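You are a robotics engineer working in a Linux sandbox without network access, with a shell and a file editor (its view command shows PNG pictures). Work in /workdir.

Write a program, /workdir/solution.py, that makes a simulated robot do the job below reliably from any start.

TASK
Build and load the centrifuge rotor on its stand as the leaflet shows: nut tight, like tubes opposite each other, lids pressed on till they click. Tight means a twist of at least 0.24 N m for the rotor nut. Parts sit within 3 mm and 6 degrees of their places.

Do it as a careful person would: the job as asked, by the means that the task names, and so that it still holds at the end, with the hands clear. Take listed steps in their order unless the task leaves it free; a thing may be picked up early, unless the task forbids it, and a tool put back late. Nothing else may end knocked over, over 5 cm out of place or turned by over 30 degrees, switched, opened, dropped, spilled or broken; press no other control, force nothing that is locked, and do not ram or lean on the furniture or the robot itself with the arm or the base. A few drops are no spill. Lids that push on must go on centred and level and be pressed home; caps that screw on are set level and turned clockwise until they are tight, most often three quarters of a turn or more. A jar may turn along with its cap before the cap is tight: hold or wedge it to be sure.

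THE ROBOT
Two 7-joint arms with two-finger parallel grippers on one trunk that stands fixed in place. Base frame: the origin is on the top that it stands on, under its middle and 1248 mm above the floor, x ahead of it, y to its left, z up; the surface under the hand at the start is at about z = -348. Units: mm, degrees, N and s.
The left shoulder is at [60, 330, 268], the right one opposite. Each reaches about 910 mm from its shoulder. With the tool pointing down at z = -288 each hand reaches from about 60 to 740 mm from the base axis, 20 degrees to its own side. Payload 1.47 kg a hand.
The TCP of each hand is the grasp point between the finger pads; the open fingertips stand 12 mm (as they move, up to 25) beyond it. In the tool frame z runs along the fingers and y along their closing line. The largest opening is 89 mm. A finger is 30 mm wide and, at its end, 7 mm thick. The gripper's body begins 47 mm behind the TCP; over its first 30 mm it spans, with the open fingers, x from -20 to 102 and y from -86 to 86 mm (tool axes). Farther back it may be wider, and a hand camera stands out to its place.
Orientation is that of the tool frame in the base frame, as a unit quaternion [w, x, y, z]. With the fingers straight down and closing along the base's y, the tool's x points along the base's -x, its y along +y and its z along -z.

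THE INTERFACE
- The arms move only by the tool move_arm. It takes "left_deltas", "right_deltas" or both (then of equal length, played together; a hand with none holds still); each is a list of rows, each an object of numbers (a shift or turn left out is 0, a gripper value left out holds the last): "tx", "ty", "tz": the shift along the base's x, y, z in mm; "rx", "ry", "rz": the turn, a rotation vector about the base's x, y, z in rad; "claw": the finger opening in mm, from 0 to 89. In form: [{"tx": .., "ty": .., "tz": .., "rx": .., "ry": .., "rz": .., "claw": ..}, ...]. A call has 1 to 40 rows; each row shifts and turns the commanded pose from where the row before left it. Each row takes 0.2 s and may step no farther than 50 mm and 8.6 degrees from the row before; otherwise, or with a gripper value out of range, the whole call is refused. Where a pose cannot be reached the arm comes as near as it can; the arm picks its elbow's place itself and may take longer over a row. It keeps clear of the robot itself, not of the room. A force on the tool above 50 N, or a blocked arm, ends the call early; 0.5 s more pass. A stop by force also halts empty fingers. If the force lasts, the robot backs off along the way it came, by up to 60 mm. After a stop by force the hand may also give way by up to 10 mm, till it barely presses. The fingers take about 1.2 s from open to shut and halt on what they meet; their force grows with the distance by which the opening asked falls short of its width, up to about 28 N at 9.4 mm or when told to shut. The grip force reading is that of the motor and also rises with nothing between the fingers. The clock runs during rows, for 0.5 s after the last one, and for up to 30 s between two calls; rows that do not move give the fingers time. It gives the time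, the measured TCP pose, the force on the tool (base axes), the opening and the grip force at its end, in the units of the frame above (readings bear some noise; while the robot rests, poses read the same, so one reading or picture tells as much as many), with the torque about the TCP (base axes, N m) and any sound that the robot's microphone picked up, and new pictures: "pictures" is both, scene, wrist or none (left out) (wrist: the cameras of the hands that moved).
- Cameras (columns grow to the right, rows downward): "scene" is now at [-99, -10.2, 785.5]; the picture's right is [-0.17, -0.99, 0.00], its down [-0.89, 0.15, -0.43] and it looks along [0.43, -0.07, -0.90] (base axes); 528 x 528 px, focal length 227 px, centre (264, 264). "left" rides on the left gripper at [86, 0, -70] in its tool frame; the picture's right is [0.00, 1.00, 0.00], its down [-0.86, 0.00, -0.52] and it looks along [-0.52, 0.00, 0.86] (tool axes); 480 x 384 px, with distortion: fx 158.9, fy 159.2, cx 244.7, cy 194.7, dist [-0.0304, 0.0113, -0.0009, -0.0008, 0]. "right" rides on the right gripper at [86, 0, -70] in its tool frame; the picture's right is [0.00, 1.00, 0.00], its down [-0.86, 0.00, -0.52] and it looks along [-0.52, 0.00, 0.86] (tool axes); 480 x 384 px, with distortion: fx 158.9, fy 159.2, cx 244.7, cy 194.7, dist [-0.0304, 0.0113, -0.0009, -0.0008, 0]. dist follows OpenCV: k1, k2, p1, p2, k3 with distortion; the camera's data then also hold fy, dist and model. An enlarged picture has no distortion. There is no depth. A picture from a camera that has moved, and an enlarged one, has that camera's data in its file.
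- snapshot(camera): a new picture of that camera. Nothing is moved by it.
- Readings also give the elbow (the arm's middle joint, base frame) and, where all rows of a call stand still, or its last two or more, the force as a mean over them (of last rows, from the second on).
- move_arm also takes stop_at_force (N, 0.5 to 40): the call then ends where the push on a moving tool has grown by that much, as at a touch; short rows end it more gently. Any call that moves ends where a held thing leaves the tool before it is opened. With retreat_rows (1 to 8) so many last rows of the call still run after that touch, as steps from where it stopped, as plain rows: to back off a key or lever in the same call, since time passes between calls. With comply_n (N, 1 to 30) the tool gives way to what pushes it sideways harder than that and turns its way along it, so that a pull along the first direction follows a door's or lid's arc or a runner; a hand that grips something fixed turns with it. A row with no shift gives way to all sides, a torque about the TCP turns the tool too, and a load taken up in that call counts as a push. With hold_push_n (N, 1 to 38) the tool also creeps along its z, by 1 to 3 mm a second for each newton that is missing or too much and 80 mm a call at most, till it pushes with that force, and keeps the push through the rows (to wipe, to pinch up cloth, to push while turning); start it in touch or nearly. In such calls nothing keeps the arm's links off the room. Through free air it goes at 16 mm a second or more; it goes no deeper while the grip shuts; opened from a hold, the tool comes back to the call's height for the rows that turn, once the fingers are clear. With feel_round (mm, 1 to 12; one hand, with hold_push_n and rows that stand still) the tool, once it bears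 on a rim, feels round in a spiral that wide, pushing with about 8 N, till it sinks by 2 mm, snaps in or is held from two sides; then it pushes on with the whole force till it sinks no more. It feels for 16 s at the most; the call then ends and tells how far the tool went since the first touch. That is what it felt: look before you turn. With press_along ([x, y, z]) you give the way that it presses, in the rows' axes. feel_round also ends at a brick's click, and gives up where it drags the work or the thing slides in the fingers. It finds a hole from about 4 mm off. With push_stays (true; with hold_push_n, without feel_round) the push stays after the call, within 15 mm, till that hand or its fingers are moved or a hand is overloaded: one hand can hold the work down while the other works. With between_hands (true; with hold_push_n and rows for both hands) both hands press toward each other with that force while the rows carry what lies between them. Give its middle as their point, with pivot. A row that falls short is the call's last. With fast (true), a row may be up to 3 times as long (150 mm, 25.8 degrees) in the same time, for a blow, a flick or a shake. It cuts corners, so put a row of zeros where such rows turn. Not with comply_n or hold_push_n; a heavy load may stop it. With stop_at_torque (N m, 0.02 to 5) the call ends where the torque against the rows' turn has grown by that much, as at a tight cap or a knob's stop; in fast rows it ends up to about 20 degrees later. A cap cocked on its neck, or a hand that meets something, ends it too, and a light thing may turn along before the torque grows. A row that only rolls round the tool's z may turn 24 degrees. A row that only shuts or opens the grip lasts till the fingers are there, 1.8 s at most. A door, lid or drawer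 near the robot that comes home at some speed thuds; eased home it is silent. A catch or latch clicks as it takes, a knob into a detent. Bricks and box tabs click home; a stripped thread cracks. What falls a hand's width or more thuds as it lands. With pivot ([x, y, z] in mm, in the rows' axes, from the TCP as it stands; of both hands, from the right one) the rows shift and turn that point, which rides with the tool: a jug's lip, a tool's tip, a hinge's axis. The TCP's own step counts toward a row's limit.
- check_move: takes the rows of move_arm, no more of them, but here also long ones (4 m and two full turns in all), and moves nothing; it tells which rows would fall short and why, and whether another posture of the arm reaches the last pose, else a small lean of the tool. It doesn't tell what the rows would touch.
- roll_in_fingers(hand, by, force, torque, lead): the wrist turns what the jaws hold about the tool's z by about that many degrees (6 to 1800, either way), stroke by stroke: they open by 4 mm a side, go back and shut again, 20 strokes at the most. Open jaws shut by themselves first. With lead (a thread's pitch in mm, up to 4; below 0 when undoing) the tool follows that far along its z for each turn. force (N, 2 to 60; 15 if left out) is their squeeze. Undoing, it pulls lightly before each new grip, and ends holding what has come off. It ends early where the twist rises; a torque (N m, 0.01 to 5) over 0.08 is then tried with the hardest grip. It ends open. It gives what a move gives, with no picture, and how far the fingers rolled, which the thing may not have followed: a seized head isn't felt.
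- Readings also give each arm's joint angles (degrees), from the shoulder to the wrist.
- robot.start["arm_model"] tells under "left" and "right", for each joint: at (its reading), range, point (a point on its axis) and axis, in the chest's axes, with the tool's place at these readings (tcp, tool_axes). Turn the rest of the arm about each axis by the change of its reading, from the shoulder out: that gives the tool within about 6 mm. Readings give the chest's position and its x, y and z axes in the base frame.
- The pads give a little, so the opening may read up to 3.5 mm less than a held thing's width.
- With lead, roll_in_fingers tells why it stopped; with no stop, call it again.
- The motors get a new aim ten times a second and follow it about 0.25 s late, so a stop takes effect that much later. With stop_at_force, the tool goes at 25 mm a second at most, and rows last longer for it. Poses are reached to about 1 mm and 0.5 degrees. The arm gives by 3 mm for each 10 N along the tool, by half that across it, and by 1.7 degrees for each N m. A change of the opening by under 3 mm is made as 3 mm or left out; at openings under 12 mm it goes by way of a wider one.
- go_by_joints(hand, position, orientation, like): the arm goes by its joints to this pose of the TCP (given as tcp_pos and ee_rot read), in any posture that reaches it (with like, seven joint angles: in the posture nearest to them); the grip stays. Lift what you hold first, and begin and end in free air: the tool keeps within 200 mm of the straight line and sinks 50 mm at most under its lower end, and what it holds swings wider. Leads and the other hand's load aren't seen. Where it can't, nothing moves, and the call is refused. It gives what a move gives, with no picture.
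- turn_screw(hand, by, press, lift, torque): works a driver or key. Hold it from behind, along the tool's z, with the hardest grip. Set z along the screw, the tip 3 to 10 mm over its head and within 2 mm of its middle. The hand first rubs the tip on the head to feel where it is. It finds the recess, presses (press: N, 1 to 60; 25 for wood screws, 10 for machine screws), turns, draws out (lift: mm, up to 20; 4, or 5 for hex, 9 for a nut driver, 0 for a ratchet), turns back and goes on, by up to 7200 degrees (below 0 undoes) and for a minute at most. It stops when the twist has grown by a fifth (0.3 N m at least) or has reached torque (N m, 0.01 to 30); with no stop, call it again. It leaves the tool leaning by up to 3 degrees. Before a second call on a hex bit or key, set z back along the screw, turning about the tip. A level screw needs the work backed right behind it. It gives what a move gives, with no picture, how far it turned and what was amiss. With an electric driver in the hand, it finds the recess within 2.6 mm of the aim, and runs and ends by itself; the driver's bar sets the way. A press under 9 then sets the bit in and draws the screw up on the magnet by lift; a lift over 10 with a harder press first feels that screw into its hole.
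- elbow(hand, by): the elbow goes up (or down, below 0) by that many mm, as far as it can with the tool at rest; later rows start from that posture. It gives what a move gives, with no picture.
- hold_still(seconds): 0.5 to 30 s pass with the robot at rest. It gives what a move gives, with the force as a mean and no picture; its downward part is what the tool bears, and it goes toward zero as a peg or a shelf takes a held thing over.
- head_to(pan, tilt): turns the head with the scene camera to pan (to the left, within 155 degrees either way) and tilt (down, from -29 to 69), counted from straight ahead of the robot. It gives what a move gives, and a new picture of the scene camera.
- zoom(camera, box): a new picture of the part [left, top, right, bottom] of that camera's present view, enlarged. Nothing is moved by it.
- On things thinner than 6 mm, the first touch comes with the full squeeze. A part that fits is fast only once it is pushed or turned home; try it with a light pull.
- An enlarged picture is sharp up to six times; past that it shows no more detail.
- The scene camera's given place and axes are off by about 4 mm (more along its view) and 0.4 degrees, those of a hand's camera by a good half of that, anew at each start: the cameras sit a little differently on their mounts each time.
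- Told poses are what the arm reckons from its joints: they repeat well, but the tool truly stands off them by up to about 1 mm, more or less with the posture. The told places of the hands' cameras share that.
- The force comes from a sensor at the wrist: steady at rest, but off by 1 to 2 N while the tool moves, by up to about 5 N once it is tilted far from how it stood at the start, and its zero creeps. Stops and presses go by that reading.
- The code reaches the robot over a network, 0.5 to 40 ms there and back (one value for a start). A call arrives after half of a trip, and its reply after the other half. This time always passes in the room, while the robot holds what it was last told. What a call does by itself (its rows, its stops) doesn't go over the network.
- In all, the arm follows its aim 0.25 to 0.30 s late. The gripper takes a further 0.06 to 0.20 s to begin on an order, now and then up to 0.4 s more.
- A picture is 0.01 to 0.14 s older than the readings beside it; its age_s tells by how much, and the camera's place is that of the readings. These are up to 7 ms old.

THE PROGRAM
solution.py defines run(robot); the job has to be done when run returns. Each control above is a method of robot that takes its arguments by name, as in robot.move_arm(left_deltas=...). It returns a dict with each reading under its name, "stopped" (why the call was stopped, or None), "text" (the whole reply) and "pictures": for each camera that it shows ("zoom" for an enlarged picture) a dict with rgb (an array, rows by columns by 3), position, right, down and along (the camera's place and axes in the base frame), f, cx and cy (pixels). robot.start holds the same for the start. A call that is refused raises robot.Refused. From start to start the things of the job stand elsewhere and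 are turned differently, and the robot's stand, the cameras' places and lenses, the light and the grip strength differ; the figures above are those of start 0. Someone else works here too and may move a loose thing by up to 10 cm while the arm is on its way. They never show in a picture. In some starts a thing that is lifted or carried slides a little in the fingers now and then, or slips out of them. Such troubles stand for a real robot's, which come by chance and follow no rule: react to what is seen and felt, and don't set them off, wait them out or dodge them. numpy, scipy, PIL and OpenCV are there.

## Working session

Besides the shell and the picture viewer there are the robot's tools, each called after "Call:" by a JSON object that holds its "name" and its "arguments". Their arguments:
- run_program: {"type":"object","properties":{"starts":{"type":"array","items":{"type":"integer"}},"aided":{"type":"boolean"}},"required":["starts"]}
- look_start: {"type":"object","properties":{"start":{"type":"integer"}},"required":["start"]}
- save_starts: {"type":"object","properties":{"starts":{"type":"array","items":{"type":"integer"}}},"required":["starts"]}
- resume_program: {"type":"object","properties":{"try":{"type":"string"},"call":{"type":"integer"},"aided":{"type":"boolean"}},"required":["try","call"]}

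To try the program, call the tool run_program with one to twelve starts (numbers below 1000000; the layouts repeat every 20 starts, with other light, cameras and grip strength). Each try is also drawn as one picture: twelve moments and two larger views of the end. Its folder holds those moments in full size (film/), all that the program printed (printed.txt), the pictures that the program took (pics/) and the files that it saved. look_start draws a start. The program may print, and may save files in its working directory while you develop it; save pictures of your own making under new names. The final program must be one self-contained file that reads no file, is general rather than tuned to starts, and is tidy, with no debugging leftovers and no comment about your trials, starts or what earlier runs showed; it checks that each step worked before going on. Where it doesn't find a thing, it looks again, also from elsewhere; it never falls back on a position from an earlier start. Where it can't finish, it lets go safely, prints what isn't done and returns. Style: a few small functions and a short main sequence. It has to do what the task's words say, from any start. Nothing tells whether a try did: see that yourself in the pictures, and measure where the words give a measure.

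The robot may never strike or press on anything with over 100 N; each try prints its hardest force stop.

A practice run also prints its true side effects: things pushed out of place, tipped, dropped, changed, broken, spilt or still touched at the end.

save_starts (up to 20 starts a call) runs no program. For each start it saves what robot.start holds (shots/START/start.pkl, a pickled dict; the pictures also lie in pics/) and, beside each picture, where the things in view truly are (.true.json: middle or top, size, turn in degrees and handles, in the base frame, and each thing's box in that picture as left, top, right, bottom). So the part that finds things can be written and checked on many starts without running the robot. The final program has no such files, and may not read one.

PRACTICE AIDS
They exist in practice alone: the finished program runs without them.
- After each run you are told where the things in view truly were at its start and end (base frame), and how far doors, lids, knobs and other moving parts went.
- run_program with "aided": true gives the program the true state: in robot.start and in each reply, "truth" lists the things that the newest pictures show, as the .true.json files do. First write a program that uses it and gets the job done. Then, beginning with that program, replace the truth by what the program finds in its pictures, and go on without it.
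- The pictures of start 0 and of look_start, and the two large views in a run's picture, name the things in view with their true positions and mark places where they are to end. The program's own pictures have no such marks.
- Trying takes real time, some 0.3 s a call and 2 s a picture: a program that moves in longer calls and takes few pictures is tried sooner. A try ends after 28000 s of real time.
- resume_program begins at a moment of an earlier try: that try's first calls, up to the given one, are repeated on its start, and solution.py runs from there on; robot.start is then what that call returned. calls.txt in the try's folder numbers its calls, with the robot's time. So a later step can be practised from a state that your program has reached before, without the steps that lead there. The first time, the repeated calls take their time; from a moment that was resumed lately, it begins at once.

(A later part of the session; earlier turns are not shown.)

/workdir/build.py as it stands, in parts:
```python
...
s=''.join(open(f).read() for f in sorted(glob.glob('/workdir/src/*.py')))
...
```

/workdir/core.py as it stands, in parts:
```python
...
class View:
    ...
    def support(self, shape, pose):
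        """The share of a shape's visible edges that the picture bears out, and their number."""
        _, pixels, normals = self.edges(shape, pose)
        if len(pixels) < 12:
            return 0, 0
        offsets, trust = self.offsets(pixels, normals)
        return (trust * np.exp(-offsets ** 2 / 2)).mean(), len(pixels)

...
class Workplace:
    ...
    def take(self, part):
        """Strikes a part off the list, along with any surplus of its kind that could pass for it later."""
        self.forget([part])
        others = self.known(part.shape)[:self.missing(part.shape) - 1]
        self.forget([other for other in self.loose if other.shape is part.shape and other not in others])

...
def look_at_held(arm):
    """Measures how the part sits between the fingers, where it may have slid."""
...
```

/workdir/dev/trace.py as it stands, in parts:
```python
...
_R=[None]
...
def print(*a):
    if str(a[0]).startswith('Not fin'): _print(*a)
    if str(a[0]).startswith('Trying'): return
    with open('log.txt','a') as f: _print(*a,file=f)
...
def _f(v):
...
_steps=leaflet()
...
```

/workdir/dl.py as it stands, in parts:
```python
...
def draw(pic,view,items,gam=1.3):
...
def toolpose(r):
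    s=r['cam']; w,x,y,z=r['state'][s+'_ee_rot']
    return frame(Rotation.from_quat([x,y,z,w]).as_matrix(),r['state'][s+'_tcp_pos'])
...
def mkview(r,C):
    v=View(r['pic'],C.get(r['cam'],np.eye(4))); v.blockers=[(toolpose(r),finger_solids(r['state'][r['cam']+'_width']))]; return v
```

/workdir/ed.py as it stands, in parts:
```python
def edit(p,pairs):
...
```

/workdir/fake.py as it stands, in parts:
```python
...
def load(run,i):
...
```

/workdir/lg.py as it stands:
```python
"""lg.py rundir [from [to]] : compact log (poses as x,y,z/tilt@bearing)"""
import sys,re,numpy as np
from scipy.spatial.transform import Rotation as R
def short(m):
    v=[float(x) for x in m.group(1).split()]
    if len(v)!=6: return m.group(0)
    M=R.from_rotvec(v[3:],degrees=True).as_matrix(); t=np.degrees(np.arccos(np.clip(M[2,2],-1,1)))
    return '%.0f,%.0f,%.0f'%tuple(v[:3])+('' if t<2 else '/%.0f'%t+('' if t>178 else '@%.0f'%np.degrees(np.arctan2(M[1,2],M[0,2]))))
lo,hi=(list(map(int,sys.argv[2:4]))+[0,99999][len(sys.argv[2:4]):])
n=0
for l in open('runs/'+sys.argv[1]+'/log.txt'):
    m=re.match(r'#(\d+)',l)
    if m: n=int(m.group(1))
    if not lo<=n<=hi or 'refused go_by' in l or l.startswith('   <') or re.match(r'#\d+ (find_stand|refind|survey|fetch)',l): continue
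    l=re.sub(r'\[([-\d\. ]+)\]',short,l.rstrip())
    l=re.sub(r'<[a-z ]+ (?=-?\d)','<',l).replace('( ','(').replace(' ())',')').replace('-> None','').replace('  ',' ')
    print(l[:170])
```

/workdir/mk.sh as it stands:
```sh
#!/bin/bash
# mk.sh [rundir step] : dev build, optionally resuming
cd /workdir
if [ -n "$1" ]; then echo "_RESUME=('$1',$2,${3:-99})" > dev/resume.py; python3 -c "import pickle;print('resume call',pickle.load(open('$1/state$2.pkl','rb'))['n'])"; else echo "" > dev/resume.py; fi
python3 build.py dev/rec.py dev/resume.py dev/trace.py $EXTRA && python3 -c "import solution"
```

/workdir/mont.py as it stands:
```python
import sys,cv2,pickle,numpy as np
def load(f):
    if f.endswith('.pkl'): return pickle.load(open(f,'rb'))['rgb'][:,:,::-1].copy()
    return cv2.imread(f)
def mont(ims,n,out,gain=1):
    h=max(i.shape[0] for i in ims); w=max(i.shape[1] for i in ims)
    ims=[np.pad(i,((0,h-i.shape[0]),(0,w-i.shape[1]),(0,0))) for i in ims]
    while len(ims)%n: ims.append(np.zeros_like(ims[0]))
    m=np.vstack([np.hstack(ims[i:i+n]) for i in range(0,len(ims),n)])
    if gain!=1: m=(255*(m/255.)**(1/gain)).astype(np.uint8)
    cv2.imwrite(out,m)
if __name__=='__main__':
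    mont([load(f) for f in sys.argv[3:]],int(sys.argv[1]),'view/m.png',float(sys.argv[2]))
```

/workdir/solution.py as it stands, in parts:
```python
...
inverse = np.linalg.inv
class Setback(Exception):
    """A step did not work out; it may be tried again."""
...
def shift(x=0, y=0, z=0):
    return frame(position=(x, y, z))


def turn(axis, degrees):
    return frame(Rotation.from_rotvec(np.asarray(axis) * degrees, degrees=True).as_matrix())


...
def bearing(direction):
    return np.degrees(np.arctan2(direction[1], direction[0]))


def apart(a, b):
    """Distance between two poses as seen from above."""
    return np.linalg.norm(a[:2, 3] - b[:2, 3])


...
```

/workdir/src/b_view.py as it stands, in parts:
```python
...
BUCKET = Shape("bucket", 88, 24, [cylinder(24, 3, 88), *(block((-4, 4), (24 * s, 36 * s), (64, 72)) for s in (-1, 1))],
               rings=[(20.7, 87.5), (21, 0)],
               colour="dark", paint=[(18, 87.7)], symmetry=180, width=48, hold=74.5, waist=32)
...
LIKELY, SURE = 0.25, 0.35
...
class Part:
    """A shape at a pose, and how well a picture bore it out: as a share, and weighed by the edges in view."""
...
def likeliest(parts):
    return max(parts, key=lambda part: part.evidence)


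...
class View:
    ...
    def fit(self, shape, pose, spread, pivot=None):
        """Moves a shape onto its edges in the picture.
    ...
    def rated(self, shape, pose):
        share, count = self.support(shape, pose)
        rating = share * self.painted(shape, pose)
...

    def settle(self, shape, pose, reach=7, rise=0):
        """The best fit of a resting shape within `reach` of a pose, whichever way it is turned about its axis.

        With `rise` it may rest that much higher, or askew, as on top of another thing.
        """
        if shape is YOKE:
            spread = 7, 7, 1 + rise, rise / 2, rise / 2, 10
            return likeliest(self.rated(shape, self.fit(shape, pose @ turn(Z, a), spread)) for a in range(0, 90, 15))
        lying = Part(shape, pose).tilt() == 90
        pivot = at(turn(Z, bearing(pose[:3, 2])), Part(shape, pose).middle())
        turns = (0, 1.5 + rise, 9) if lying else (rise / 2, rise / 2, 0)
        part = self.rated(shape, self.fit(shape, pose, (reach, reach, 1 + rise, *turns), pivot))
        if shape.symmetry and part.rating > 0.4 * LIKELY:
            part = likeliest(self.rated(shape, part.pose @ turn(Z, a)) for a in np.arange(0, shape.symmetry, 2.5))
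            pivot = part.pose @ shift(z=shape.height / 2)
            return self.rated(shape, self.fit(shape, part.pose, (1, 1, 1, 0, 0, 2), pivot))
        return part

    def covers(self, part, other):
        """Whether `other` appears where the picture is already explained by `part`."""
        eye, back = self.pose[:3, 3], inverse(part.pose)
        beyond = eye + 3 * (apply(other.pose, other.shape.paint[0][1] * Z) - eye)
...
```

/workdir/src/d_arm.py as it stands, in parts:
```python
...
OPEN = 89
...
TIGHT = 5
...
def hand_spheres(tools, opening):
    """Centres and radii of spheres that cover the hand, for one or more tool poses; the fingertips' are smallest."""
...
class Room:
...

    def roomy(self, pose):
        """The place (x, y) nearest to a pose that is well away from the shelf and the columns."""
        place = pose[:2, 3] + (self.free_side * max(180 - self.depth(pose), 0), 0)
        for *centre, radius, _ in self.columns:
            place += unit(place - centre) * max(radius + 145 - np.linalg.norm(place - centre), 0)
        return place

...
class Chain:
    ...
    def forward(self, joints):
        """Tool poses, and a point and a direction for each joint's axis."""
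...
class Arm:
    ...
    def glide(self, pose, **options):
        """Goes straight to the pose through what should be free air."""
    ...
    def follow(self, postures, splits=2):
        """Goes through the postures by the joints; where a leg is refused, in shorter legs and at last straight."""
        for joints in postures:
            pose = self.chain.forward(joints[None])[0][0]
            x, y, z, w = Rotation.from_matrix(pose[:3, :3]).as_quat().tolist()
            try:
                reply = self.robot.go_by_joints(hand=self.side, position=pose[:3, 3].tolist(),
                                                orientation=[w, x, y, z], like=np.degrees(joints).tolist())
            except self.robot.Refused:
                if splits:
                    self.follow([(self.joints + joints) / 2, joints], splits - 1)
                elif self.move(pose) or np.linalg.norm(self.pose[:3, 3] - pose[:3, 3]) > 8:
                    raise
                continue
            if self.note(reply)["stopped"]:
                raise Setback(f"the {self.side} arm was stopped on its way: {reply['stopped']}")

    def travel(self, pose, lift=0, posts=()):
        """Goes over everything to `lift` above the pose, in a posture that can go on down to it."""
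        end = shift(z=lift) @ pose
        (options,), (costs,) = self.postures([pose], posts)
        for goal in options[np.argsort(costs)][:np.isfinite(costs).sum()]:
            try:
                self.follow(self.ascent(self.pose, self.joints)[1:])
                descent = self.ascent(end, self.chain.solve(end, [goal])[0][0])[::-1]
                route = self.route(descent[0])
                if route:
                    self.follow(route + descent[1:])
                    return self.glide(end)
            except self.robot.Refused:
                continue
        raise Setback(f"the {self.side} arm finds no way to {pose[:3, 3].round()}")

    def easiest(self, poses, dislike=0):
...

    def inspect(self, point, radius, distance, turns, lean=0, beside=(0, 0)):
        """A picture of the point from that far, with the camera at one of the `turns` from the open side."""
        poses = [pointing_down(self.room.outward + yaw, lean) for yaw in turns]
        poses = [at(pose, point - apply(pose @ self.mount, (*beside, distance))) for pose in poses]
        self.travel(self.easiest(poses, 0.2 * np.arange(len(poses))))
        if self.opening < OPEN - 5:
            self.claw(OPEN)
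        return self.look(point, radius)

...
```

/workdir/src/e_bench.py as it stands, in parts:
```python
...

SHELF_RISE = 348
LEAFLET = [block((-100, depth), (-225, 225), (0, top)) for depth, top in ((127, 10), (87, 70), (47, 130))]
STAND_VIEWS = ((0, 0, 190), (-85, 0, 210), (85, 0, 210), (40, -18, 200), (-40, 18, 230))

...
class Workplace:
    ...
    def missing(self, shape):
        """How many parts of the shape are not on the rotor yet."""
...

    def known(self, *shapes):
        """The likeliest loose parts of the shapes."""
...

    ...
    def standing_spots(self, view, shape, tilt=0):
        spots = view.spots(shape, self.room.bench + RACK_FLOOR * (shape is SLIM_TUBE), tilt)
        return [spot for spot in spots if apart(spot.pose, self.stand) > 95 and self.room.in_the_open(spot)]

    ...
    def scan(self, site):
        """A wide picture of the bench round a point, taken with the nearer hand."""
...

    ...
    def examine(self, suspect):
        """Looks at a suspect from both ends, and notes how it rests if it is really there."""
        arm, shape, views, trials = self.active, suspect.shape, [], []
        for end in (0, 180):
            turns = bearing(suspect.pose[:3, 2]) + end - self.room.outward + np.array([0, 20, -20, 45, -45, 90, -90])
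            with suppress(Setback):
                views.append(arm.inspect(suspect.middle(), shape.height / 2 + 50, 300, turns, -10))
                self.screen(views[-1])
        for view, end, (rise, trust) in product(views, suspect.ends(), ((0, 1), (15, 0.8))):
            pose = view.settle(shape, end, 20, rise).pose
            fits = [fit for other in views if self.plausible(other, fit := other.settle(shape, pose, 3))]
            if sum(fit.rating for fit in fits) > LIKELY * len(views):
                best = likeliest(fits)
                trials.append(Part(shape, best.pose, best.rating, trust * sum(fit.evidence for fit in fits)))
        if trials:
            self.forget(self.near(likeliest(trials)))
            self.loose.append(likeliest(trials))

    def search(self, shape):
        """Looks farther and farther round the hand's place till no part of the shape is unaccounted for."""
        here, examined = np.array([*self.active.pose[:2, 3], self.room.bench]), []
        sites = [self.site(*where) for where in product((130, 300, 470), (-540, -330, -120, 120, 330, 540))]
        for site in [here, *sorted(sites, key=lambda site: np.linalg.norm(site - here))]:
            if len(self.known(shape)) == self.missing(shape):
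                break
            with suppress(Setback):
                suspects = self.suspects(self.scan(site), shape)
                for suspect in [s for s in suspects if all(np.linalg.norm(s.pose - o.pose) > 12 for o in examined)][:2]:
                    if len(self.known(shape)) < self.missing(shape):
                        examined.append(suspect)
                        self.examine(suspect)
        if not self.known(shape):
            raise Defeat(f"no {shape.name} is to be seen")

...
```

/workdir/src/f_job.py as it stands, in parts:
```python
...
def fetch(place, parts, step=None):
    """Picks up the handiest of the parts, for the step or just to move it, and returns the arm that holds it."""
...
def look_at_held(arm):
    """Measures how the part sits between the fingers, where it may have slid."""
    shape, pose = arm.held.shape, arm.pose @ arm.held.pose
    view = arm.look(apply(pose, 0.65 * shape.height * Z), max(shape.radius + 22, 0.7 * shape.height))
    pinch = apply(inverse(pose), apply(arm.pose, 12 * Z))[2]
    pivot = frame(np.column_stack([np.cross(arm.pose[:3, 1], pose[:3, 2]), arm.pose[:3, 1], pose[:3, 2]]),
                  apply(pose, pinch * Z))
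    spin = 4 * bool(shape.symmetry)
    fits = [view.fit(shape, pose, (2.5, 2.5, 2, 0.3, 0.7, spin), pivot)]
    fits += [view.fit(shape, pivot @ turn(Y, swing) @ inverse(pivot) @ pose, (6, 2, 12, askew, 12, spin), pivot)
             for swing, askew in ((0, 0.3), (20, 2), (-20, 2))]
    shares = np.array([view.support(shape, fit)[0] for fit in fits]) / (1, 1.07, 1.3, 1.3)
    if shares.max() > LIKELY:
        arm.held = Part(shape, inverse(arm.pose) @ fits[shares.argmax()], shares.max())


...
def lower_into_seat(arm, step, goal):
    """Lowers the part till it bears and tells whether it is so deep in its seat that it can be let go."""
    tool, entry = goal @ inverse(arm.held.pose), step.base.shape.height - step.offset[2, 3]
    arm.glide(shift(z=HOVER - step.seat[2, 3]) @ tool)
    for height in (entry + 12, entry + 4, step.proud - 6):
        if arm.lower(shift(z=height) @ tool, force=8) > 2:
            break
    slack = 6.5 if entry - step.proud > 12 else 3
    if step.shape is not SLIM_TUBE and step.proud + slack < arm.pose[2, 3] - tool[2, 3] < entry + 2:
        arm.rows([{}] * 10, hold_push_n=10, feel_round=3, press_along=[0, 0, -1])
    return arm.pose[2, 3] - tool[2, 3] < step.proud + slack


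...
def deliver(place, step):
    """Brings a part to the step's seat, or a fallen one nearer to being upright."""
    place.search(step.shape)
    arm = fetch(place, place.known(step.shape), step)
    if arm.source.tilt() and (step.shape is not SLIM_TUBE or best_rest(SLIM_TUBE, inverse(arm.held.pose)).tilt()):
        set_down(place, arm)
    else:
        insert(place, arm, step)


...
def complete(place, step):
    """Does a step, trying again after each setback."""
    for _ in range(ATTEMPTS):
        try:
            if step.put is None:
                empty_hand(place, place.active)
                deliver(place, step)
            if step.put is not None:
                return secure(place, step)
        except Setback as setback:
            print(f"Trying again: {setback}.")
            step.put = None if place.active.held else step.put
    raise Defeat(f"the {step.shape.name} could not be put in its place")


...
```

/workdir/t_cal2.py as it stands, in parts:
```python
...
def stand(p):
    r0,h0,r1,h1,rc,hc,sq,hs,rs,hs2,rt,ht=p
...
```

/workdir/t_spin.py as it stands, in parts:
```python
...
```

```bash
cd /workdir && export OMP_NUM_THREADS=1 OPENBLAS_NUM_THREADS=1; cp -r src src_v3; cat build.py ed.py; python3 - <<'EOF'
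from ed import edit
edit('src/b_view.py',[
('''        if shape.symmetry and part.rating > 0.4 * LIKELY:
            part = likeliest(self.rated(shape, part.pose @ turn(Z, a)) for a in np.arange(0, shape.symmetry, 2.5))
            pivot = part.pose @ shift(z=shape.height / 2)
            return self.rated(shape, self.fit(shape, part.pose, (1, 1, 1, 0, 0, 2), pivot))
        return part
''','''        if shape.symmetry and part.rating > 0.4 * LIKELY:
            return self.spun(shape, part.pose, shape.symmetry / 2)
        return part

    def spun(self, shape, pose, reach):
        """The best fit of a shape that may be turned about its axis by up to `reach` either way."""
        pose = likeliest(self.rated(shape, pose @ turn(Z, a)) for a in np.arange(-reach, reach, 2.5)).pose
        return self.rated(shape, self.fit(shape, pose, (1, 1, 1, 0, 0, 2), pose @ shift(z=shape.height / 2)))
''')])
edit('src/f_job.py',[
('''        arm.held = Part(shape, inverse(arm.pose) @ fits[shares.argmax()], shares.max())
''','''        pose = view.spun(shape, fits[shares.argmax()], 30).pose if shape is BUCKET else fits[shares.argmax()]
        arm.held = Part(shape, inverse(arm.pose) @ pose, shares.max())
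''')])
EOF
python3 build.py; cp final_v1.py solution.py; python3 t_spin.py
```

```text
import sys,glob
s=''.join(open(f).read() for f in sorted(glob.glob('/workdir/src/*.py')))
open('/workdir/core.py','w').write(s)
for f in sys.argv[1:]: s+='\n\n'+open(f).read()
open('/workdir/solution.py','w').write(s.rstrip('\n')+'\n')
def edit(p,pairs):
    s=open(p).read()
    for a,b in pairs:
        if isinstance(a,tuple):
            i=s.index(a[0]); j=s.index(a[1],i) if a[1] else len(s); s=s[:i]+b+s[j:]
        else:
            assert s.count(a)==1,(p,a,s.count(a)); s=s.replace(a,b)
    open(p,'w').write(s)
024_start12 371 prior -9.0 old -9.2 new -2.5 tilt 0 0.2 r 0.59 0.59
024_start14 266 prior -2.6 old 0.1 new 0.2 tilt 0 0.2 r 0.61 0.61
024_start14 335 prior 5.2 old 1.1 new 1.0 tilt 0 0.2 r 0.57 0.57
024_start21 343 prior 5.0 old 3.1 new 1.1 tilt 1 0.7 r 0.83 0.81
024_start21 358 prior 2.6 old 1.4 new 1.2 tilt 6 6.0 r 0.84 0.78
024_start21 421 prior -3.5 old 0.2 new 0.2 tilt 0 0.6 r 0.79 0.76
024_start9 348 prior 0.2 old -1.5 new 23.6 tilt 0 0.2 r 0.65 0.65
027_start100 300 prior -3.1 old 0.7 new 0.4 tilt 0 0.1 r 0.65 0.65
029_start125 306 prior 8.0 old 8.1 new 0.4 tilt 2 2.4 r 0.59 0.59
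029_start125 773 prior -2.9 old 0.0 new 0.0 tilt 2 1.7 r 0.65 0.65
029_start141 305 prior 0.9 old 2.5 new 2.6 tilt 0 0.2 r 0.82 0.82
160 [[ 0.28  0.29  0.33]
 [ 1.2   1.37  1.18]
 [ 8.96  9.22 23.56]]
```

```bash
cd /workdir && export OMP_NUM_THREADS=1 OPENBLAS_NUM_THREADS=1; cat > t_spin2.py <<'EOF'
from dl import *
from types import SimpleNamespace as NS
ims=[]
for h in pickle.load(open('spin.pkl','rb')):
    r=h['r']
    if (h['d'][5:],r['n']) in (('024_start9',348),('024_start12',371),('029_start125',306),('029_start141',305)):
        T=toolpose(r); v=mkview(r,h['C']); P=T@h['fit']
        print(h['d'],'trunnion dir in tool',h['fit'][:3,1])
        for a in range(-30,31,5):
            p=v.rated(BUCKET,P@turn(Z,a)); s,c=v.support(BUCKET,P@turn(Z,a)); print(f'  {a}: {s:.3f} n{c} sum{s*c:.1f} ev{p.evidence:.1f}',end='')
        print()
        arm=NS(pose=T,held=Part(BUCKET,h['prior']),look=lambda *a:v); look_at_held(arm)
        ims.append(draw(r['pic'],v,[(BUCKET,T@arm.held.pose)]))
mont(ims,2,'view/m.png')
EOF
python3 t_spin2.py
```

```text
runs/024_start12 trunnion dir in tool [-0.87  0.49 -0.  ]
  -30: 0.552 n194 sum107.0 ev77.9  -25: 0.535 n200 sum106.9 ev76.9  -20: 0.536 n201 sum107.8 ev77.6  -15: 0.541 n201 sum108.8 ev78.6  -10: 0.556 n195 sum108.5 ev79.2  -5: 0.571 n190 sum108.6 ev80.1  0: 0.587 n189 sum110.9 ev82.5  5: 0.605 n190 sum114.9 ev86.4  10: 0.606 n192 sum116.4 ev87.6  15: 0.594 n191 sum113.4 ev84.7  20: 0.577 n193 sum111.3 ev82.4  25: 0.556 n191 sum106.1 ev77.5  30: 0.574 n191 sum109.6 ev81.0
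runs/024_start9 trunnion dir in tool [-0.29  0.96  0.01]
  -30: 0.553 n200 sum110.6 ev80.6  -25: 0.566 n201 sum113.7 ev83.5  -20: 0.577 n199 sum114.7 ev84.9  -15: 0.598 n198 sum118.4 ev88.7  -10: 0.613 n199 sum122.0 ev92.2  -5: 0.635 n192 sum121.8 ev93.0  0: 0.650 n186 sum120.8 ev92.9  5: 0.615 n190 sum116.9 ev88.4  10: 0.640 n182 sum116.5 ev89.2  15: 0.644 n180 sum116.0 ev89.0  20: 0.651 n183 sum119.1 ev91.7  25: 0.652 n187 sum122.0 ev93.9  30: 0.635 n190 sum120.6 ev92.1
runs/029_start125 trunnion dir in tool [1.   0.   0.04]
  -30: 0.613 n196 sum120.1 ev90.7  -25: 0.621 n200 sum124.2 ev94.2  -20: 0.611 n204 sum124.6 ev94.0  -15: 0.611 n209 sum127.7 ev96.4  -10: 0.648 n208 sum134.8 ev103.6  -5: 0.615 n207 sum127.3 ev96.3  0: 0.628 n201 sum126.3 ev96.2  5: 0.621 n208 sum129.3 ev98.1  10: 0.612 n209 sum128.0 ev96.6  15: 0.597 n209 sum124.8 ev93.4  20: 0.602 n202 sum121.6 ev91.3  25: 0.596 n197 sum117.5 ev87.9  30: 0.608 n196 sum119.1 ev89.7
runs/029_start141 trunnion dir in tool [-0.49 -0.85  0.18]
  -30: 0.725 n153 sum111.0 ev87.8  -25: 0.716 n154 sum110.3 ev87.1  -20: 0.753 n150 sum113.0 ev90.2  -15: 0.778 n146 sum113.7 ev91.6  -10: 0.761 n152 sum115.7 ev92.8  -5: 0.765 n154 sum117.7 ev94.3  0: 0.823 n153 sum125.9 ev102.8  5: 0.748 n152 sum113.7 ev90.7  10: 0.741 n153 sum113.4 ev90.2  15: 0.724 n152 sum110.0 ev87.1  20: 0.705 n152 sum107.1 ev84.1  25: 0.685 n152 sum104.1 ev81.2  30: 0.689 n154 sum106.1 ev82.9
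```

View /workdir/view/m.png

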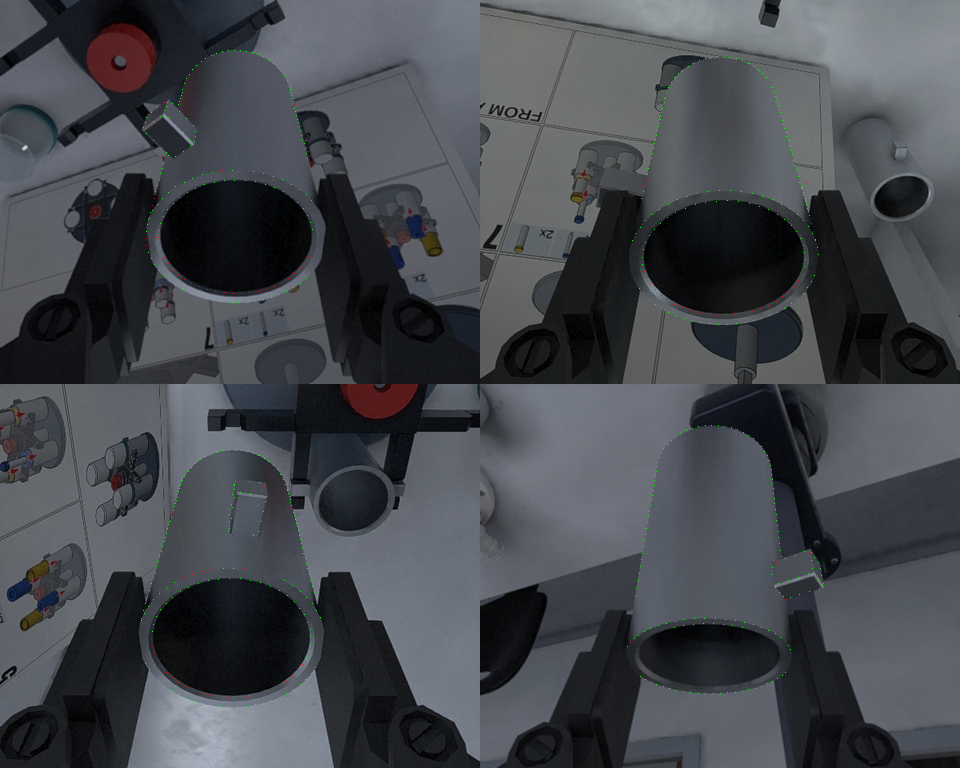

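```bash
cd /workdir && export OMP_NUM_THREADS=1 OPENBLAS_NUM_THREADS=1; python3 - <<'EOF'
from ed import edit
edit('src/f_job.py',[
('''        pose = view.spun(shape, fits[shares.argmax()], 30).pose if shape is BUCKET else fits[shares.argmax()]
        arm.held = Part(shape, inverse(arm.pose) @ pose, shares.max())
''','''        seen = view.rated(shape, fits[shares.argmax()])
        if shape is BUCKET and (spun := view.spun(shape, seen.pose, 30)).evidence > 1.04 * seen.evidence:
            seen = spun
        arm.held = Part(shape, inverse(arm.pose) @ seen.pose, shares.max())
'''),
('''    return arm.pose[2, 3] - tool[2, 3] < step.proud + slack
''','''    return arm.pose[2, 3] - tool[2, 3] < step.proud + slack and apart(arm.pose, tool) < 6.5
'''),
('''    """Brings a part to the step's seat, or a fallen one nearer to being upright."""
    place.search(step.shape)
    arm = fetch(place, place.known(step.shape), step)
''','''    """Brings a part to the step's seat, or a fallen one nearer to being upright. One left on the rotor goes first."""
    place.search(step.shape, place.active.stand @ step.seat)
    parts = place.known(step.shape)
    arm = fetch(place, [part for part in parts if apart(part.pose, place.stand) < ROTOR_RADIUS] or parts, step)
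'''),
('''        except Setback as setback:
''','''        except (Setback, place.active.robot.Refused) as setback:
'''),
])
edit('src/e_bench.py',[
('''SHELF_RISE = 348
''','''SHELF_RISE = 348
ROTOR_RADIUS = 95
'''),
('''if apart(spot.pose, self.stand) > 95 and''','''if apart(spot.pose, self.stand) > ROTOR_RADIUS and'''),
('''            turns = bearing(suspect.pose[:3, 2]) + end - self.room.outward + np.array([0, 20, -20, 45, -45, 90, -90])
''','''            turns = bearing(suspect.pose[:3, 2]) + end - self.room.outward + LOOK_TURNS
'''),
('''STAND_VIEWS =''','''LOOK_TURNS = np.array([0, 20, -20, 45, -45, 90, -90, 135, -135])
STAND_VIEWS ='''),
(('    def search(self, shape):','        if not self.known(shape):'),
'''    def search(self, shape, seat):
        """Looks round the hand's place, in the seat, and then farther off till every part of the shape is known."""
        here, examined = np.array([*self.active.pose[:2, 3], self.room.bench]), []
        sites = [self.site(*where) for where in product((130, 300, 470), (-540, -330, -120, 120, 330, 540))]
        for site in [here, *sorted(sites, key=lambda site: np.linalg.norm(site - here))]:
            if len(self.known(shape)) == self.missing(shape):
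                break
            suspects = []
            with suppress(Setback):
                suspects = self.suspects(self.scan(site), shape)
            suspects = [s for s in suspects if all(np.linalg.norm(s.pose - other.pose) > 12 for other in examined)][:2]
            for suspect in suspects + [Part(shape, seat)] * (site is here):
                if len(self.known(shape)) < self.missing(shape):
                    examined.append(suspect)
                    self.examine(suspect)
'''),
])
edit('src/d_arm.py',[
('''    def roomy(self, pose):
''','''    def roofs(self, tool):
        """Whether some of the open hand is under the shelf, where it could meet the shelf's uprights."""
        centres, radii = hand_spheres(tool, OPEN)
        return ((self.free_side * (centres[:, 0] - self.edge) < radii + TIGHT) & (centres[:, 2] < self.shelf_top)).any()

    def roomy(self, pose):
'''),
('''        """Goes through the postures by the joints; where a leg is refused, in shorter legs and at last straight."""
        for joints in postures:
            pose = self.chain.forward(joints[None])[0][0]
''','''        """Goes through the postures by the joints; where a leg is refused, in shorter legs and at last straight.

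        Under the shelf it goes slowly and stops at a touch.
        """
        for joints in postures:
            pose = self.chain.forward(joints[None])[0][0]
            if self.room.roofs(pose):
                self.glide(pose, stop_at_force=8)
                continue
'''),
('''                    return self.glide(end)
''','''                    return self.glide(end, stop_at_force=8)
'''),
('''        self.travel(self.easiest(poses, 0.2 * np.arange(len(poses))))
''','''        poses = [pose for pose in poses if not self.room.roofs(pose)]
        if not poses:
            raise Setback(f"the {self.side} hand has no room to look at {point.round()}")
        self.travel(self.easiest(poses, 0.2 * np.arange(len(poses))))
'''),
])
EOF
python3 build.py; cp final_v1.py solution.py; awk 'length>120{print FILENAME": "FNR}' src/*.py; python3 t_spin.py; grep -n "== step" runs/029_start125/log.txt; python3 lg.py 029_start127 615 680 | cut -c1-160; cat dev/under.py dev/inject.py dev/droptest.py
```

```text
024_start12 371 prior -9.0 old -9.2 new -2.5 tilt 0 0.2 r 0.59 0.59
024_start14 266 prior -2.6 old 0.1 new 0.1 tilt 0 0.2 r 0.61 0.61
024_start14 335 prior 5.2 old 1.1 new 1.1 tilt 0 0.2 r 0.57 0.57
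024_start21 343 prior 5.0 old 3.1 new 2.4 tilt 1 0.7 r 0.83 0.81
024_start21 358 prior 2.6 old 1.4 new 1.3 tilt 6 6.0 r 0.84 0.78
024_start21 421 prior -3.5 old 0.2 new 0.2 tilt 0 0.6 r 0.79 0.76
027_start100 300 prior -3.1 old 0.7 new 0.7 tilt 0 0.1 r 0.65 0.65
029_start125 306 prior 8.0 old 8.1 new 0.4 tilt 2 2.4 r 0.59 0.59
029_start125 773 prior -2.9 old 0.0 new -0.0 tilt 2 1.7 r 0.65 0.65
029_start141 305 prior 0.9 old 2.5 new 2.5 tilt 0 0.2 r 0.82 0.82
160 [[0.28 0.29 0.33]
 [1.2  1.37 1.11]
 [8.96 9.22 2.51]]
25:== step 0 yoke at call 134
32:== step 1 nut at call 167
45:== step 2 bucket at call 215
53:== step 3 bucket at call 247
60:== step 4 bucket at call 279
#620 look_at_held (left) <-27,-6,126/166@13 r0.38>
#621 measure (left [slim adapter] (5 5 0.70)) -> <486,-107,-313 r0.87> nominal 486,-108,-314
#625 lower_into_seat (left [slim tube] 486,-107,-308) -> short 83.9
#630 look_at_held (left) <-60,-9,105/145@8 r0.37>
#631 measure (left [slim adapter] (5 5 0.70)) -> <486,-107,-313 r0.85> nominal 486,-108,-314
#635 lower_into_seat (left [slim tube] 486,-107,-308) -> short 1.9
#636  move_arm: heard: thud
#639 measure (left [slim tube] (4 4 6)) -> <491,-108,-306 r0.18> nominal 486,-107,-308
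#648 measure (left [slim tube] (4 4 6)) -> <489,-107,-311 r0.20> nominal 486,-107,-308
#654 measure (left [slim tube] (4 4 6)) -> <484,-110,-313 r0.19> nominal 486,-107,-308
#654 !! the slim tube doesn't sit in its place
#664 suspects ( slim tube) -> (<507,-138,-338/90@-60 r0.25>)
#678 examine (<507,-138,-338/90@-60 r0.25>) (<500,-141,-340/88@-56 r0.54>)
_grips=grips; _comp=complete
def complete(place,step):
    global grips
    i=_steps.index(step)
    if i in _UNDER and apart(place.stand,shift(486,-35))<10:
        depth,y=_UNDER[i]
        def grips(shape):
            p,d=_grips(shape); d=d+np.zeros(p.shape[:2]); d[:,:8]=np.inf; d[:,9:]=np.inf; return p,d
        arm=fetch(place,place.known(step.shape)); grips=_grips
        g=inverse(arm.held.pose); pose=shift(place.room.edge+depth,y,place.room.bench)@turn(Z,-bearing(g[:3,0]))
        put_down(place,arm,pose); place.loose.pop(); arm.park(); print('#0 placed',i)
    return _comp(place,step)
_UNDER={1:(-12,-450),2:(0,-480)}

_rng=None
def _truth(shape=None):
    R=_R[0]; return [t for t in R.truth or [] if _NAMES.get(t['name']) is shape or shape is None]
def _drop(place,arm,wild):
    """dev only: lets go of the part on purpose, to practise the recovery."""
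    global _rng
    shape=arm.held.shape; rng=_rng
    way=place.stand[:2,3]-arm.pose[:2,3]; way=way/np.linalg.norm(way); v=[0,0,10]
    if wild or rng.random()<0.55:
        arm.follow(arm.ascent(arm.pose,arm.joints)[1:]); a=rng.uniform(0,6.28); v=[*(rng.uniform(0,20)*(way+0.5*np.array([np.cos(a),np.sin(a)]))),0]
    a=rng.uniform(0,6.28); axis=arm.pose[:3,1]*rng.choice([-1,1]) if wild else np.array([np.cos(a),np.sin(a),0])
    arm.move(at(turn(axis,rng.uniform(55,75) if wild else rng.uniform(0,10))@arm.pose,arm.pose[:3,3]))
    print(f'#{_R[0].n} INJECT',shape.name,'wild' if wild else '',_f(arm.pose@arm.held.pose))
    arm.held=None; row=dict(zip(('tx','ty','tz'),map(float,v)))
    arm.rows([row,dict(row,claw=float(shape.width+10)),row,row,row])

_cg=choose_grip
def choose_grip(place,step,part):
    c=_cg(place,step,part); return (c[0]-1000*bool(part.tilt()),*c[1:])
def _run(robot):
    global _rng
    _rng=np.random.default_rng(int(robot.start['pictures']['scene']['rgb'].sum())%100000)
    place=Workplace(robot); place.take_bearings(); place.survey(); out=[]
    for shape in _rng.permutation([NUT,BUCKET,BUCKET,SLIM_ADAPTER,WIDE_ADAPTER,SLIM_TUBE,WIDE_TUBE,LID,LID]):
        if robot.state['time']>_BUDGET: break
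        step=[s for s in _steps if s.shape is shape][0]; print('== test',shape.name,robot.n); res='tries'; dropped=False
        for k in range(7):
            try:
                empty_hand(place,place.active); place.search(shape)
                if dropped and shape is BUCKET and res=='tries' and k==1: pass
                if dropped and not any(p.tilt() for p in place.known(shape)): res=f'ok{k}'; break
                arm=fetch(place,step)
                if not dropped and not arm.source.tilt():
                    _drop(place,arm,shape in (NUT,LID) and _rng.random()<0.6); dropped=True; robot.tag='after'; place.scan(np.array([*arm.pose[:2,3],place.room.bench]))
                    T=[t for t in _truth(shape) if t['tilt']>5]; print('TRUTH',[(t['centre'],t['tilt']) for t in T]); out.append(f"{shape.name}:{[t['tilt'] for t in T]}")
                    if shape is BUCKET and T:
                        robot.tag='extra'
                        for j in range(6):
                            with suppress(Setback): place.active.inspect(np.array(T[0]['centre']),90,270,[60*j,60*j+15,60*j-15],-20*(j%2))
                    robot.tag=''
                elif shape is SLIM_TUBE: look_at_held(arm); empty_hand(place,arm); res='picked'; break
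                else: set_down(place,arm)
            except Setback: pass
            except Defeat: res='lost'; break
        print('RESULT',shape.name,res); out.append(res)
    _print(' '.join(out)); empty_hand(place,place.active)
_BUDGET=1300
```

```bash
cd /workdir && grep -n -E "^ *(31[1-8])[ .:]" runs/029_start125/calls.txt | cut -c1-200; cat > dev/askew.py <<'EOF'
_comp=complete
def complete(place,step):
    if step is _steps[4]:
        _R[0].n=317; place.active=place.arms[1]
        place.take(min(place.known(BUCKET),key=lambda p:apart(p.pose,shift(273,-446)))); step.put=step.seat
    return _comp(place,step)
EOF
EXTRA=dev/askew.py ./mk.sh runs/029_start125 4 6
```

```text
311:311 575.6 s move_arm
312:312 592.8 s move_arm
313:313 594.6 s move_arm
314:314 596.1 s move_arm
315:315 596.9 s move_arm
316:316 598.5 s move_arm
317:317 598.5 s zoom
318:318 599.7 s go_by_joints
resume call 279
```

Call:
{"name": "resume_program", "arguments": {"try": "029_start125", "call": 316, "aided": true}}

```text
start 125: the program ran to its end; ended at 817 s after 141 calls; force stops 0; side effects: none; picture: runs/030_start125/film.png
truly, at the start (base frame, mm): rotor stand middle [384.0, 34.0, -284.0], turned 90.0 degrees; rotor yoke middle [385.0, -160.0, -334.0], turned 86.0 degrees; rotor bucket middle [447.0, -427.0, -304.0], turned -41.0 degrees; wide bore adapter middle [485.0, 541.0, -300.0], turned 176.0 degrees; wide culture tube middle [294.0, 524.0, -290.0], turned -24.0 degrees; rotor bucket middle [211.0, -230.0, -304.0], turned 3.0 degrees; slim bore adapter middle [585.0, 428.0, -300.0], turned 129.0 degrees; slim culture tube middle [376.0, 455.0, -283.0], turned 90.0 degrees; rotor bucket middle [272.0, -445.0, -304.0], turned -18.0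 degrees; wide bore adapter middle [356.0, 237.0, -300.0], turned -84.0 degrees; wide culture tube middle [566.0, 538.0, -290.0], turned -126.0 degrees; rotor bucket middle [319.0, -329.0, -304.0], turned -95.0 degrees; slim bore adapter middle [485.0, 365.0, -300.0], turned -5.0 degrees; slim culture tube middle [264.0, 455.0, -283.0], turned 90.0 degrees; rotor nut middle [529.0, -185.0, -338.0], turned -112.0 degrees; bucket lid middle [600.0, -79.0, -321.0], turned -86.0 degrees
truly, at the end (base frame, mm): rotor stand middle [384.0, 34.0, -284.0], turned 90.0 degrees; rotor yoke middle [384.0, 35.0, -250.0], turned 90.0 degrees; rotor bucket middle [383.0, 107.0, -274.0], turned 90.0 degrees; wide bore adapter middle [485.0, 541.0, -300.0], turned 176.0 degrees; wide culture tube middle [294.0, 524.0, -290.0], turned -24.0 degrees; rotor bucket middle [456.0, 35.0, -274.0], turned 0.0 degrees; slim bore adapter middle [585.0, 428.0, -300.0], turned 129.0 degrees; slim culture tube middle [376.0, 455.0, -283.0], turned 90.0 degrees; rotor bucket middle [313.0, 35.0, -274.0], turned 180.0 degrees; wide bore adapter middle [356.0, 237.0, -300.0], turned -84.0 degrees; wide culture tube middle [566.0, 538.0, -290.0], turned -126.0 degrees; rotor bucket middle [384.0, -38.0, -274.0], turned -90.0 degrees; slim bore adapter middle [485.0, 365.0, -300.0], turned -5.0 degrees; slim culture tube middle [264.0, 455.0, -283.0], turned 90.0 degrees; rotor nut middle [384.0, 34.0, -226.0], turned -74.0 degrees; bucket lid middle [600.0, -79.0, -321.0], turned -86.0 degrees
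calls 456 real 312 cpu 63
```

```bash
cd /workdir && python3 lg.py 030_start125 | cut -c1-200
```

```text
== step 4 bucket at call 317
#319 measure (right [bucket] (4 4 6)) -> <307,33,-315 r0.22> nominal 313,34,-318
#326 measure (right [bucket] (4 4 6)) -> <317,34,-320 r0.22> nominal 313,34,-318
#332 measure (right [bucket] (4 4 6)) -> <308,35,-316 r0.18> nominal 313,34,-318
#332 !! the bucket doesn't sit in its place
#343 suspects ( bucket) -> (<280,22,-260/180 r0.48> <193,99,-348 r0.38> <188,-9,-348 r0.36> <117,386,-324/90@0 r0.26>)
#357 examine (<280,22,-260/180 r0.48>) ()
#371 examine (<193,99,-348 r0.38>) ()
#382 examine (<313,34,-318 r0.00>) (<304,31,-312/3@92 r0.75>)
#393 approach (left <304,31,-312/3@92 r0.75> 0,0,97/180) -> <305,31,-311/3@92 r0.71>
#401 look_at_held (left) <-3,0,97/179 r0.70>
#402 measure (left [yoke] (5 5 0.70)) -> <385,35,-265 r0.59> nominal 384,34,-264
#406 lower_into_seat (left [bucket] 313,35,-319) -> short 1.1
#410 measure (left [bucket] (4 4 6)) -> <313,35,-319 r0.66> nominal 313,35,-319
== step 5 bucket at call 410
#428 approach (right <211,-231,-348 r0.61> 0,0,101/160@135) -> <211,-231,-349 r0.69>
#441 look_at_held (right) <35,1,94/160@-180 r0.74>
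#442 measure (right [yoke] (5 5 0.70)) -> <385,33,-265 r0.55> nominal 385,34,-264
#446 lower_into_seat (right [bucket] 456,33,-319) -> short 0.5
#450 measure (right [bucket] (4 4 6)) -> <457,34,-318 r0.69> nominal 456,33,-319
```

```bash
cd /workdir && python3 - <<'EOF'
from ed import edit
edit('src/e_bench.py',[("suspects + [Part(shape, seat)] * (site is here)","suspects + [Part(shape, shift(z=12) @ seat)] * (site is here)")])
EOF
cat > dev/emptyseat.py <<'EOF'
_comp=complete
def complete(place,step):
    if _steps.index(step) not in (2,3,6,8,15,16):
        keep=list(place.loose); place.examine(Part(step.shape,shift(z=12)@place.active.stand@step.seat))
        print(f'#{_R[0].n} SEAT',step.shape.name,[_f(p) for p in place.loose if p not in keep]); place.loose=keep
    return _comp(place,step)
EOF
EXTRA=dev/emptyseat.py ./mk.sh
```

```text
(no output)
```

Call:
{"name": "run_program", "arguments": {"starts": [125,141,127,119], "aided": true}}

```text
start 125: the program ran to its end; ended at 1376 s after 894 calls; force stops 0; side effects: none; picture: runs/031_start125/film.png
truly, at the start (base frame, mm): rotor stand middle [384.0, 34.0, -284.0], turned 90.0 degrees; rotor yoke middle [385.0, -160.0, -334.0], turned 86.0 degrees; rotor bucket middle [447.0, -427.0, -304.0], turned -41.0 degrees; wide bore adapter middle [485.0, 541.0, -300.0], turned 176.0 degrees; wide culture tube middle [294.0, 524.0, -290.0], turned -24.0 degrees; rotor bucket middle [211.0, -230.0, -304.0], turned 3.0 degrees; slim bore adapter middle [585.0, 428.0, -300.0], turned 129.0 degrees; slim culture tube middle [376.0, 455.0, -283.0], turned 90.0 degrees; rotor bucket middle [272.0, -445.0, -304.0], turned -18.0 degrees; wide bore adapter middle [356.0, 237.0, -300.0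], turned -84.0 degrees; wide culture tube middle [566.0, 538.0, -290.0], turned -126.0 degrees; rotor bucket middle [319.0, -329.0, -304.0], turned -95.0 degrees; slim bore adapter middle [485.0, 365.0, -300.0], turned -5.0 degrees; slim culture tube middle [264.0, 455.0, -283.0], turned 90.0 degrees; rotor nut middle [529.0, -185.0, -338.0], turned -112.0 degrees; bucket lid middle [600.0, -79.0, -321.0], turned -86.0 degrees
truly, at the end (base frame, mm): rotor stand middle [384.0, 34.0, -284.0], turned 90.0 degrees; rotor yoke middle [385.0, 34.0, -250.0], turned 90.0 degrees; rotor bucket middle [384.0, -38.0, -274.0], turned -89.0 degrees; wide bore adapter middle [457.0, 36.0, -266.0], turned 119.0 degrees; wide culture tube middle [457.0, 37.0, -251.0], turned -114.0 degrees; rotor bucket middle [457.0, 36.0, -274.0], turned 0.0 degrees; slim bore adapter middle [384.0, -37.0, -266.0], turned 69.0 degrees; slim culture tube middle [384.0, 107.0, -250.0], turned 45.0 degrees; rotor bucket middle [313.0, 32.0, -274.0], turned -180.0 degrees; wide bore adapter middle [314.0, 31.0, -266.0], turned -114.0 degrees; wide culture tube middle [314.0, 31.0, -252.0], turned 160.0 degrees; rotor bucket middle [385.0, 106.0, -274.0], turned -90.0 degrees; slim bore adapter middle [384.0, 106.0, -266.0], turned -33.0 degrees; slim culture tube middle [384.0, -37.0, -250.0], turned -44.0 degrees; rotor nut middle [384.0, 34.0, -226.0], turned -128.0 degrees; bucket lid middle [313.0, 32.0, -210.0], turned -44.0 degrees
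calls 892 real 2057 cpu 164

start 141: the program ran to its end; ended at 1512 s after 990 calls; force stops 0; side effects: none; picture: runs/031_start141/film.png
truly, at the start (base frame, mm): rotor stand middle [186.0, -1.0, 64.0], turned -83.0 degrees; rotor yoke middle [257.0, 210.0, 14.0], turned -90.0 degrees; wide bore adapter middle [237.0, -336.0, 48.0], turned -176.0 degrees; wide culture tube middle [217.0, -488.0, 58.0], turned 121.0 degrees; rotor bucket middle [111.0, 225.0, 44.0], turned -119.0 degrees; slim bore adapter middle [122.0, -228.0, 48.0], turned 61.0 degrees; slim culture tube middle [274.0, -405.0, 65.0], turned -90.0 degrees; rotor bucket middle [370.0, 365.0, 44.0], turned 170.0 degrees; wide bore adapter middle [365.0, -329.0, 48.0], turned 27.0 degrees; wide culture tube middle [297.0, -492.0, 58.0], turned 29.0 degrees; rotor bucket middle [247.0, 407.0, 44.0], turned 5.0 degrees; slim bore adapter middle [457.0, -285.0, 48.0], turned -53.0 degrees; slim culture tube middle [386.0, -405.0, 65.0], turned -90.0 degrees; rotor nut middle [349.0, 480.0, 10.0], turned -111.0 degrees; bucket lid middle [138.0, -149.0, 27.0], turned -75.0 degrees; bucket lid middle [208.0, -243.0, 27.0], turned 111.0 degrees
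truly, at the end (base frame, mm): rotor stand middle [186.0, -1.0, 64.0], turned -83.0 degrees; rotor yoke middle [186.0, -1.0, 98.0], turned -83.0 degrees; rotor bucket middle [115.0, -9.0, 74.0], turned 7.0 degrees; wide bore adapter middle [258.0, 7.0, 82.0], turned -105.0 degrees; wide culture tube middle [258.0, 7.0, 96.0], turned 174.0 degrees; rotor bucket middle [258.0, 7.0, 74.0], turned -173.0 degrees; slim bore adapter middle [177.0, 70.0, 82.0], turned 84.0 degrees; slim culture tube middle [194.0, -73.0, 99.0], turned -37.0 degrees; rotor bucket middle [177.0, 70.0, 74.0], turned 97.0 degrees; wide bore adapter middle [115.0, -9.0, 82.0], turned 34.0 degrees; wide culture tube middle [116.0, -9.0, 97.0], turned 37.0 degrees; rotor bucket middle [195.0, -73.0, 74.0], turned -83.0 degrees; slim bore adapter middle [195.0, -72.0, 82.0], turned -92.0 degrees; slim culture tube middle [177.0, 69.0, 98.0], turned 41.0 degrees; rotor nut middle [186.0, -1.0, 122.0], turned 126.0 degrees; bucket lid middle [258.0, 7.0, 139.0], turned -8.0 degrees
calls 990 real 2246 cpu 180

start 127: the program ran to its end; ended at 1307 s after 881 calls; force stops 0; side effects: none; picture: runs/031_start127/film.png
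truly, at the start (base frame, mm): rotor stand middle [486.0, -35.0, -284.0], turned -92.0 degrees; rotor yoke middle [392.0, -280.0, -334.0], turned 90.0 degrees; rotor bucket middle [634.0, -292.0, -304.0], turned 58.0 degrees; wide bore adapter middle [354.0, 288.0, -300.0], turned -107.0 degrees; wide culture tube middle [419.0, 446.0, -290.0], turned 50.0 degrees; rotor bucket middle [547.0, -447.0, -304.0], turned -127.0 degrees; slim bore adapter middle [533.0, 308.0, -300.0], turned -126.0 degrees; slim culture tube middle [369.0, 396.0, -283.0], turned 99.0 degrees; rotor bucket middle [369.0, -430.0, -304.0], turned 45.0 degrees; wide bore adapter middle [342.0, 199.0, -300.0], turned 0.0 degrees; wide culture tube middle [617.0, 118.0, -290.0], turned -121.0 degrees; rotor bucket middle [269.0, -516.0, -304.0], turned -170.0 degrees; slim bore adapter middle [267.0, 298.0, -300.0], turned 54.0 degrees; slim culture tube middle [258.0, 378.0, -283.0], turned 99.0 degrees; rotor nut middle [556.0, -307.0, -338.0], turned 10.0 degrees; bucket lid middle [328.0, -90.0, -321.0], turned -62.0 degrees
truly, at the end (base frame, mm): rotor stand middle [486.0, -35.0, -284.0], turned -92.0 degrees; rotor yoke middle [486.0, -35.0, -250.0], turned 88.0 degrees; rotor bucket middle [490.0, 37.0, -274.0], turned 89.0 degrees; wide bore adapter middle [558.0, -37.0, -266.0], turned -109.0 degrees; wide culture tube middle [558.0, -37.0, -252.0], turned 33.0 degrees; rotor bucket middle [485.0, -107.0, -274.0], turned -91.0 degrees; slim bore adapter middle [490.0, 37.0, -266.0], turned -140.0 degrees; slim culture tube middle [489.0, 37.0, -250.0], turned 76.0 degrees; rotor bucket middle [414.0, -33.0, -274.0], turned 178.0 degrees; wide bore adapter middle [414.0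, -33.0, -266.0], turned -20.0 degrees; wide culture tube middle [414.0, -34.0, -251.0], turned -123.0 degrees; rotor bucket middle [558.0, -37.0, -274.0], turned -2.0 degrees; slim bore adapter middle [485.0, -107.0, -266.0], turned 133.0 degrees; slim culture tube middle [485.0, -107.0, -250.0], turned -157.0 degrees; rotor nut middle [486.0, -35.0, -226.0], turned -49.0 degrees; bucket lid middle [414.0, -33.0, -209.0], turned -63.0 degrees
calls 880 real 1940 cpu 153

start 119: the program ran to its end; ended at 1444 s after 952 calls; force stops 0; side effects: none; picture: runs/031_start119/film.png
truly, at the start (base frame, mm): rotor stand middle [520.0, 108.0, -284.0], turned -4.0 degrees; rotor yoke middle [601.0, -125.0, -334.0], turned 85.0 degrees; rotor bucket middle [406.0, -89.0, -304.0], turned -98.0 degrees; wide bore adapter middle [492.0, 379.0, -300.0], turned 6.0 degrees; wide culture tube middle [498.0, 243.0, -290.0], turned -110.0 degrees; rotor bucket middle [395.0, -181.0, -304.0], turned -61.0 degrees; slim bore adapter middle [672.0, 246.0, -300.0], turned -111.0 degrees; slim culture tube middle [430.0, 505.0, -283.0], turned 99.0 degrees; rotor bucket middle [458.0, -378.0, -304.0], turned 159.0 degrees; wide bore adapter middle [263.0, 392.0, -300.0], turned -71.0 degrees; wide culture tube middle [515.0, 589.0, -290.0], turned -48.0 degrees; rotor bucket middle [631.0, -347.0, -304.0], turned 71.0 degrees; slim bore adapter middle [561.0, 380.0, -300.0], turned -159.0 degrees; slim culture tube middle [320.0, 488.0, -283.0], turned 99.0 degrees; rotor nut middle [301.0, -214.0, -338.0], turned -160.0 degrees; bucket lid middle [511.0, 312.0, -321.0], turned 179.0 degrees
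truly, at the end (base frame, mm): rotor stand middle [612.0, 94.0, -284.0], turned -2.0 degrees; rotor yoke middle [612.0, 94.0, -250.0], turned 88.0 degrees; rotor bucket middle [684.0, 89.0, -274.0], turned 178.0 degrees; wide bore adapter middle [614.0, 165.0, -266.0], turned -12.0 degrees; wide culture tube middle [614.0, 165.0, -252.0], turned -99.0 degrees; rotor bucket middle [609.0, 21.0, -274.0], turned -92.0 degrees; slim bore adapter middle [539.0, 96.0, -266.0], turned -98.0 degrees; slim culture tube middle [683.0, 89.0, -250.0], turned 20.0 degrees; rotor bucket middle [614.0, 165.0, -274.0], turned -92.0 degrees; wide bore adapter middle [609.0, 22.0, -266.0], turned 179.0 degrees; wide culture tube middle [608.0, 22.0, -252.0], turned -81.0 degrees; rotor bucket middle [540.0, 96.0, -274.0], turned 178.0 degrees; slim bore adapter middle [684.0, 89.0, -266.0], turned -179.0 degrees; slim culture tube middle [539.0, 96.0, -250.0], turned 6.0 degrees; rotor nut middle [612.0, 94.0, -226.0], turned -170.0 degrees; bucket lid middle [684.0, 89.0, -210.0], turned 131.0 degrees
calls 952 real 2144 cpu 193
```

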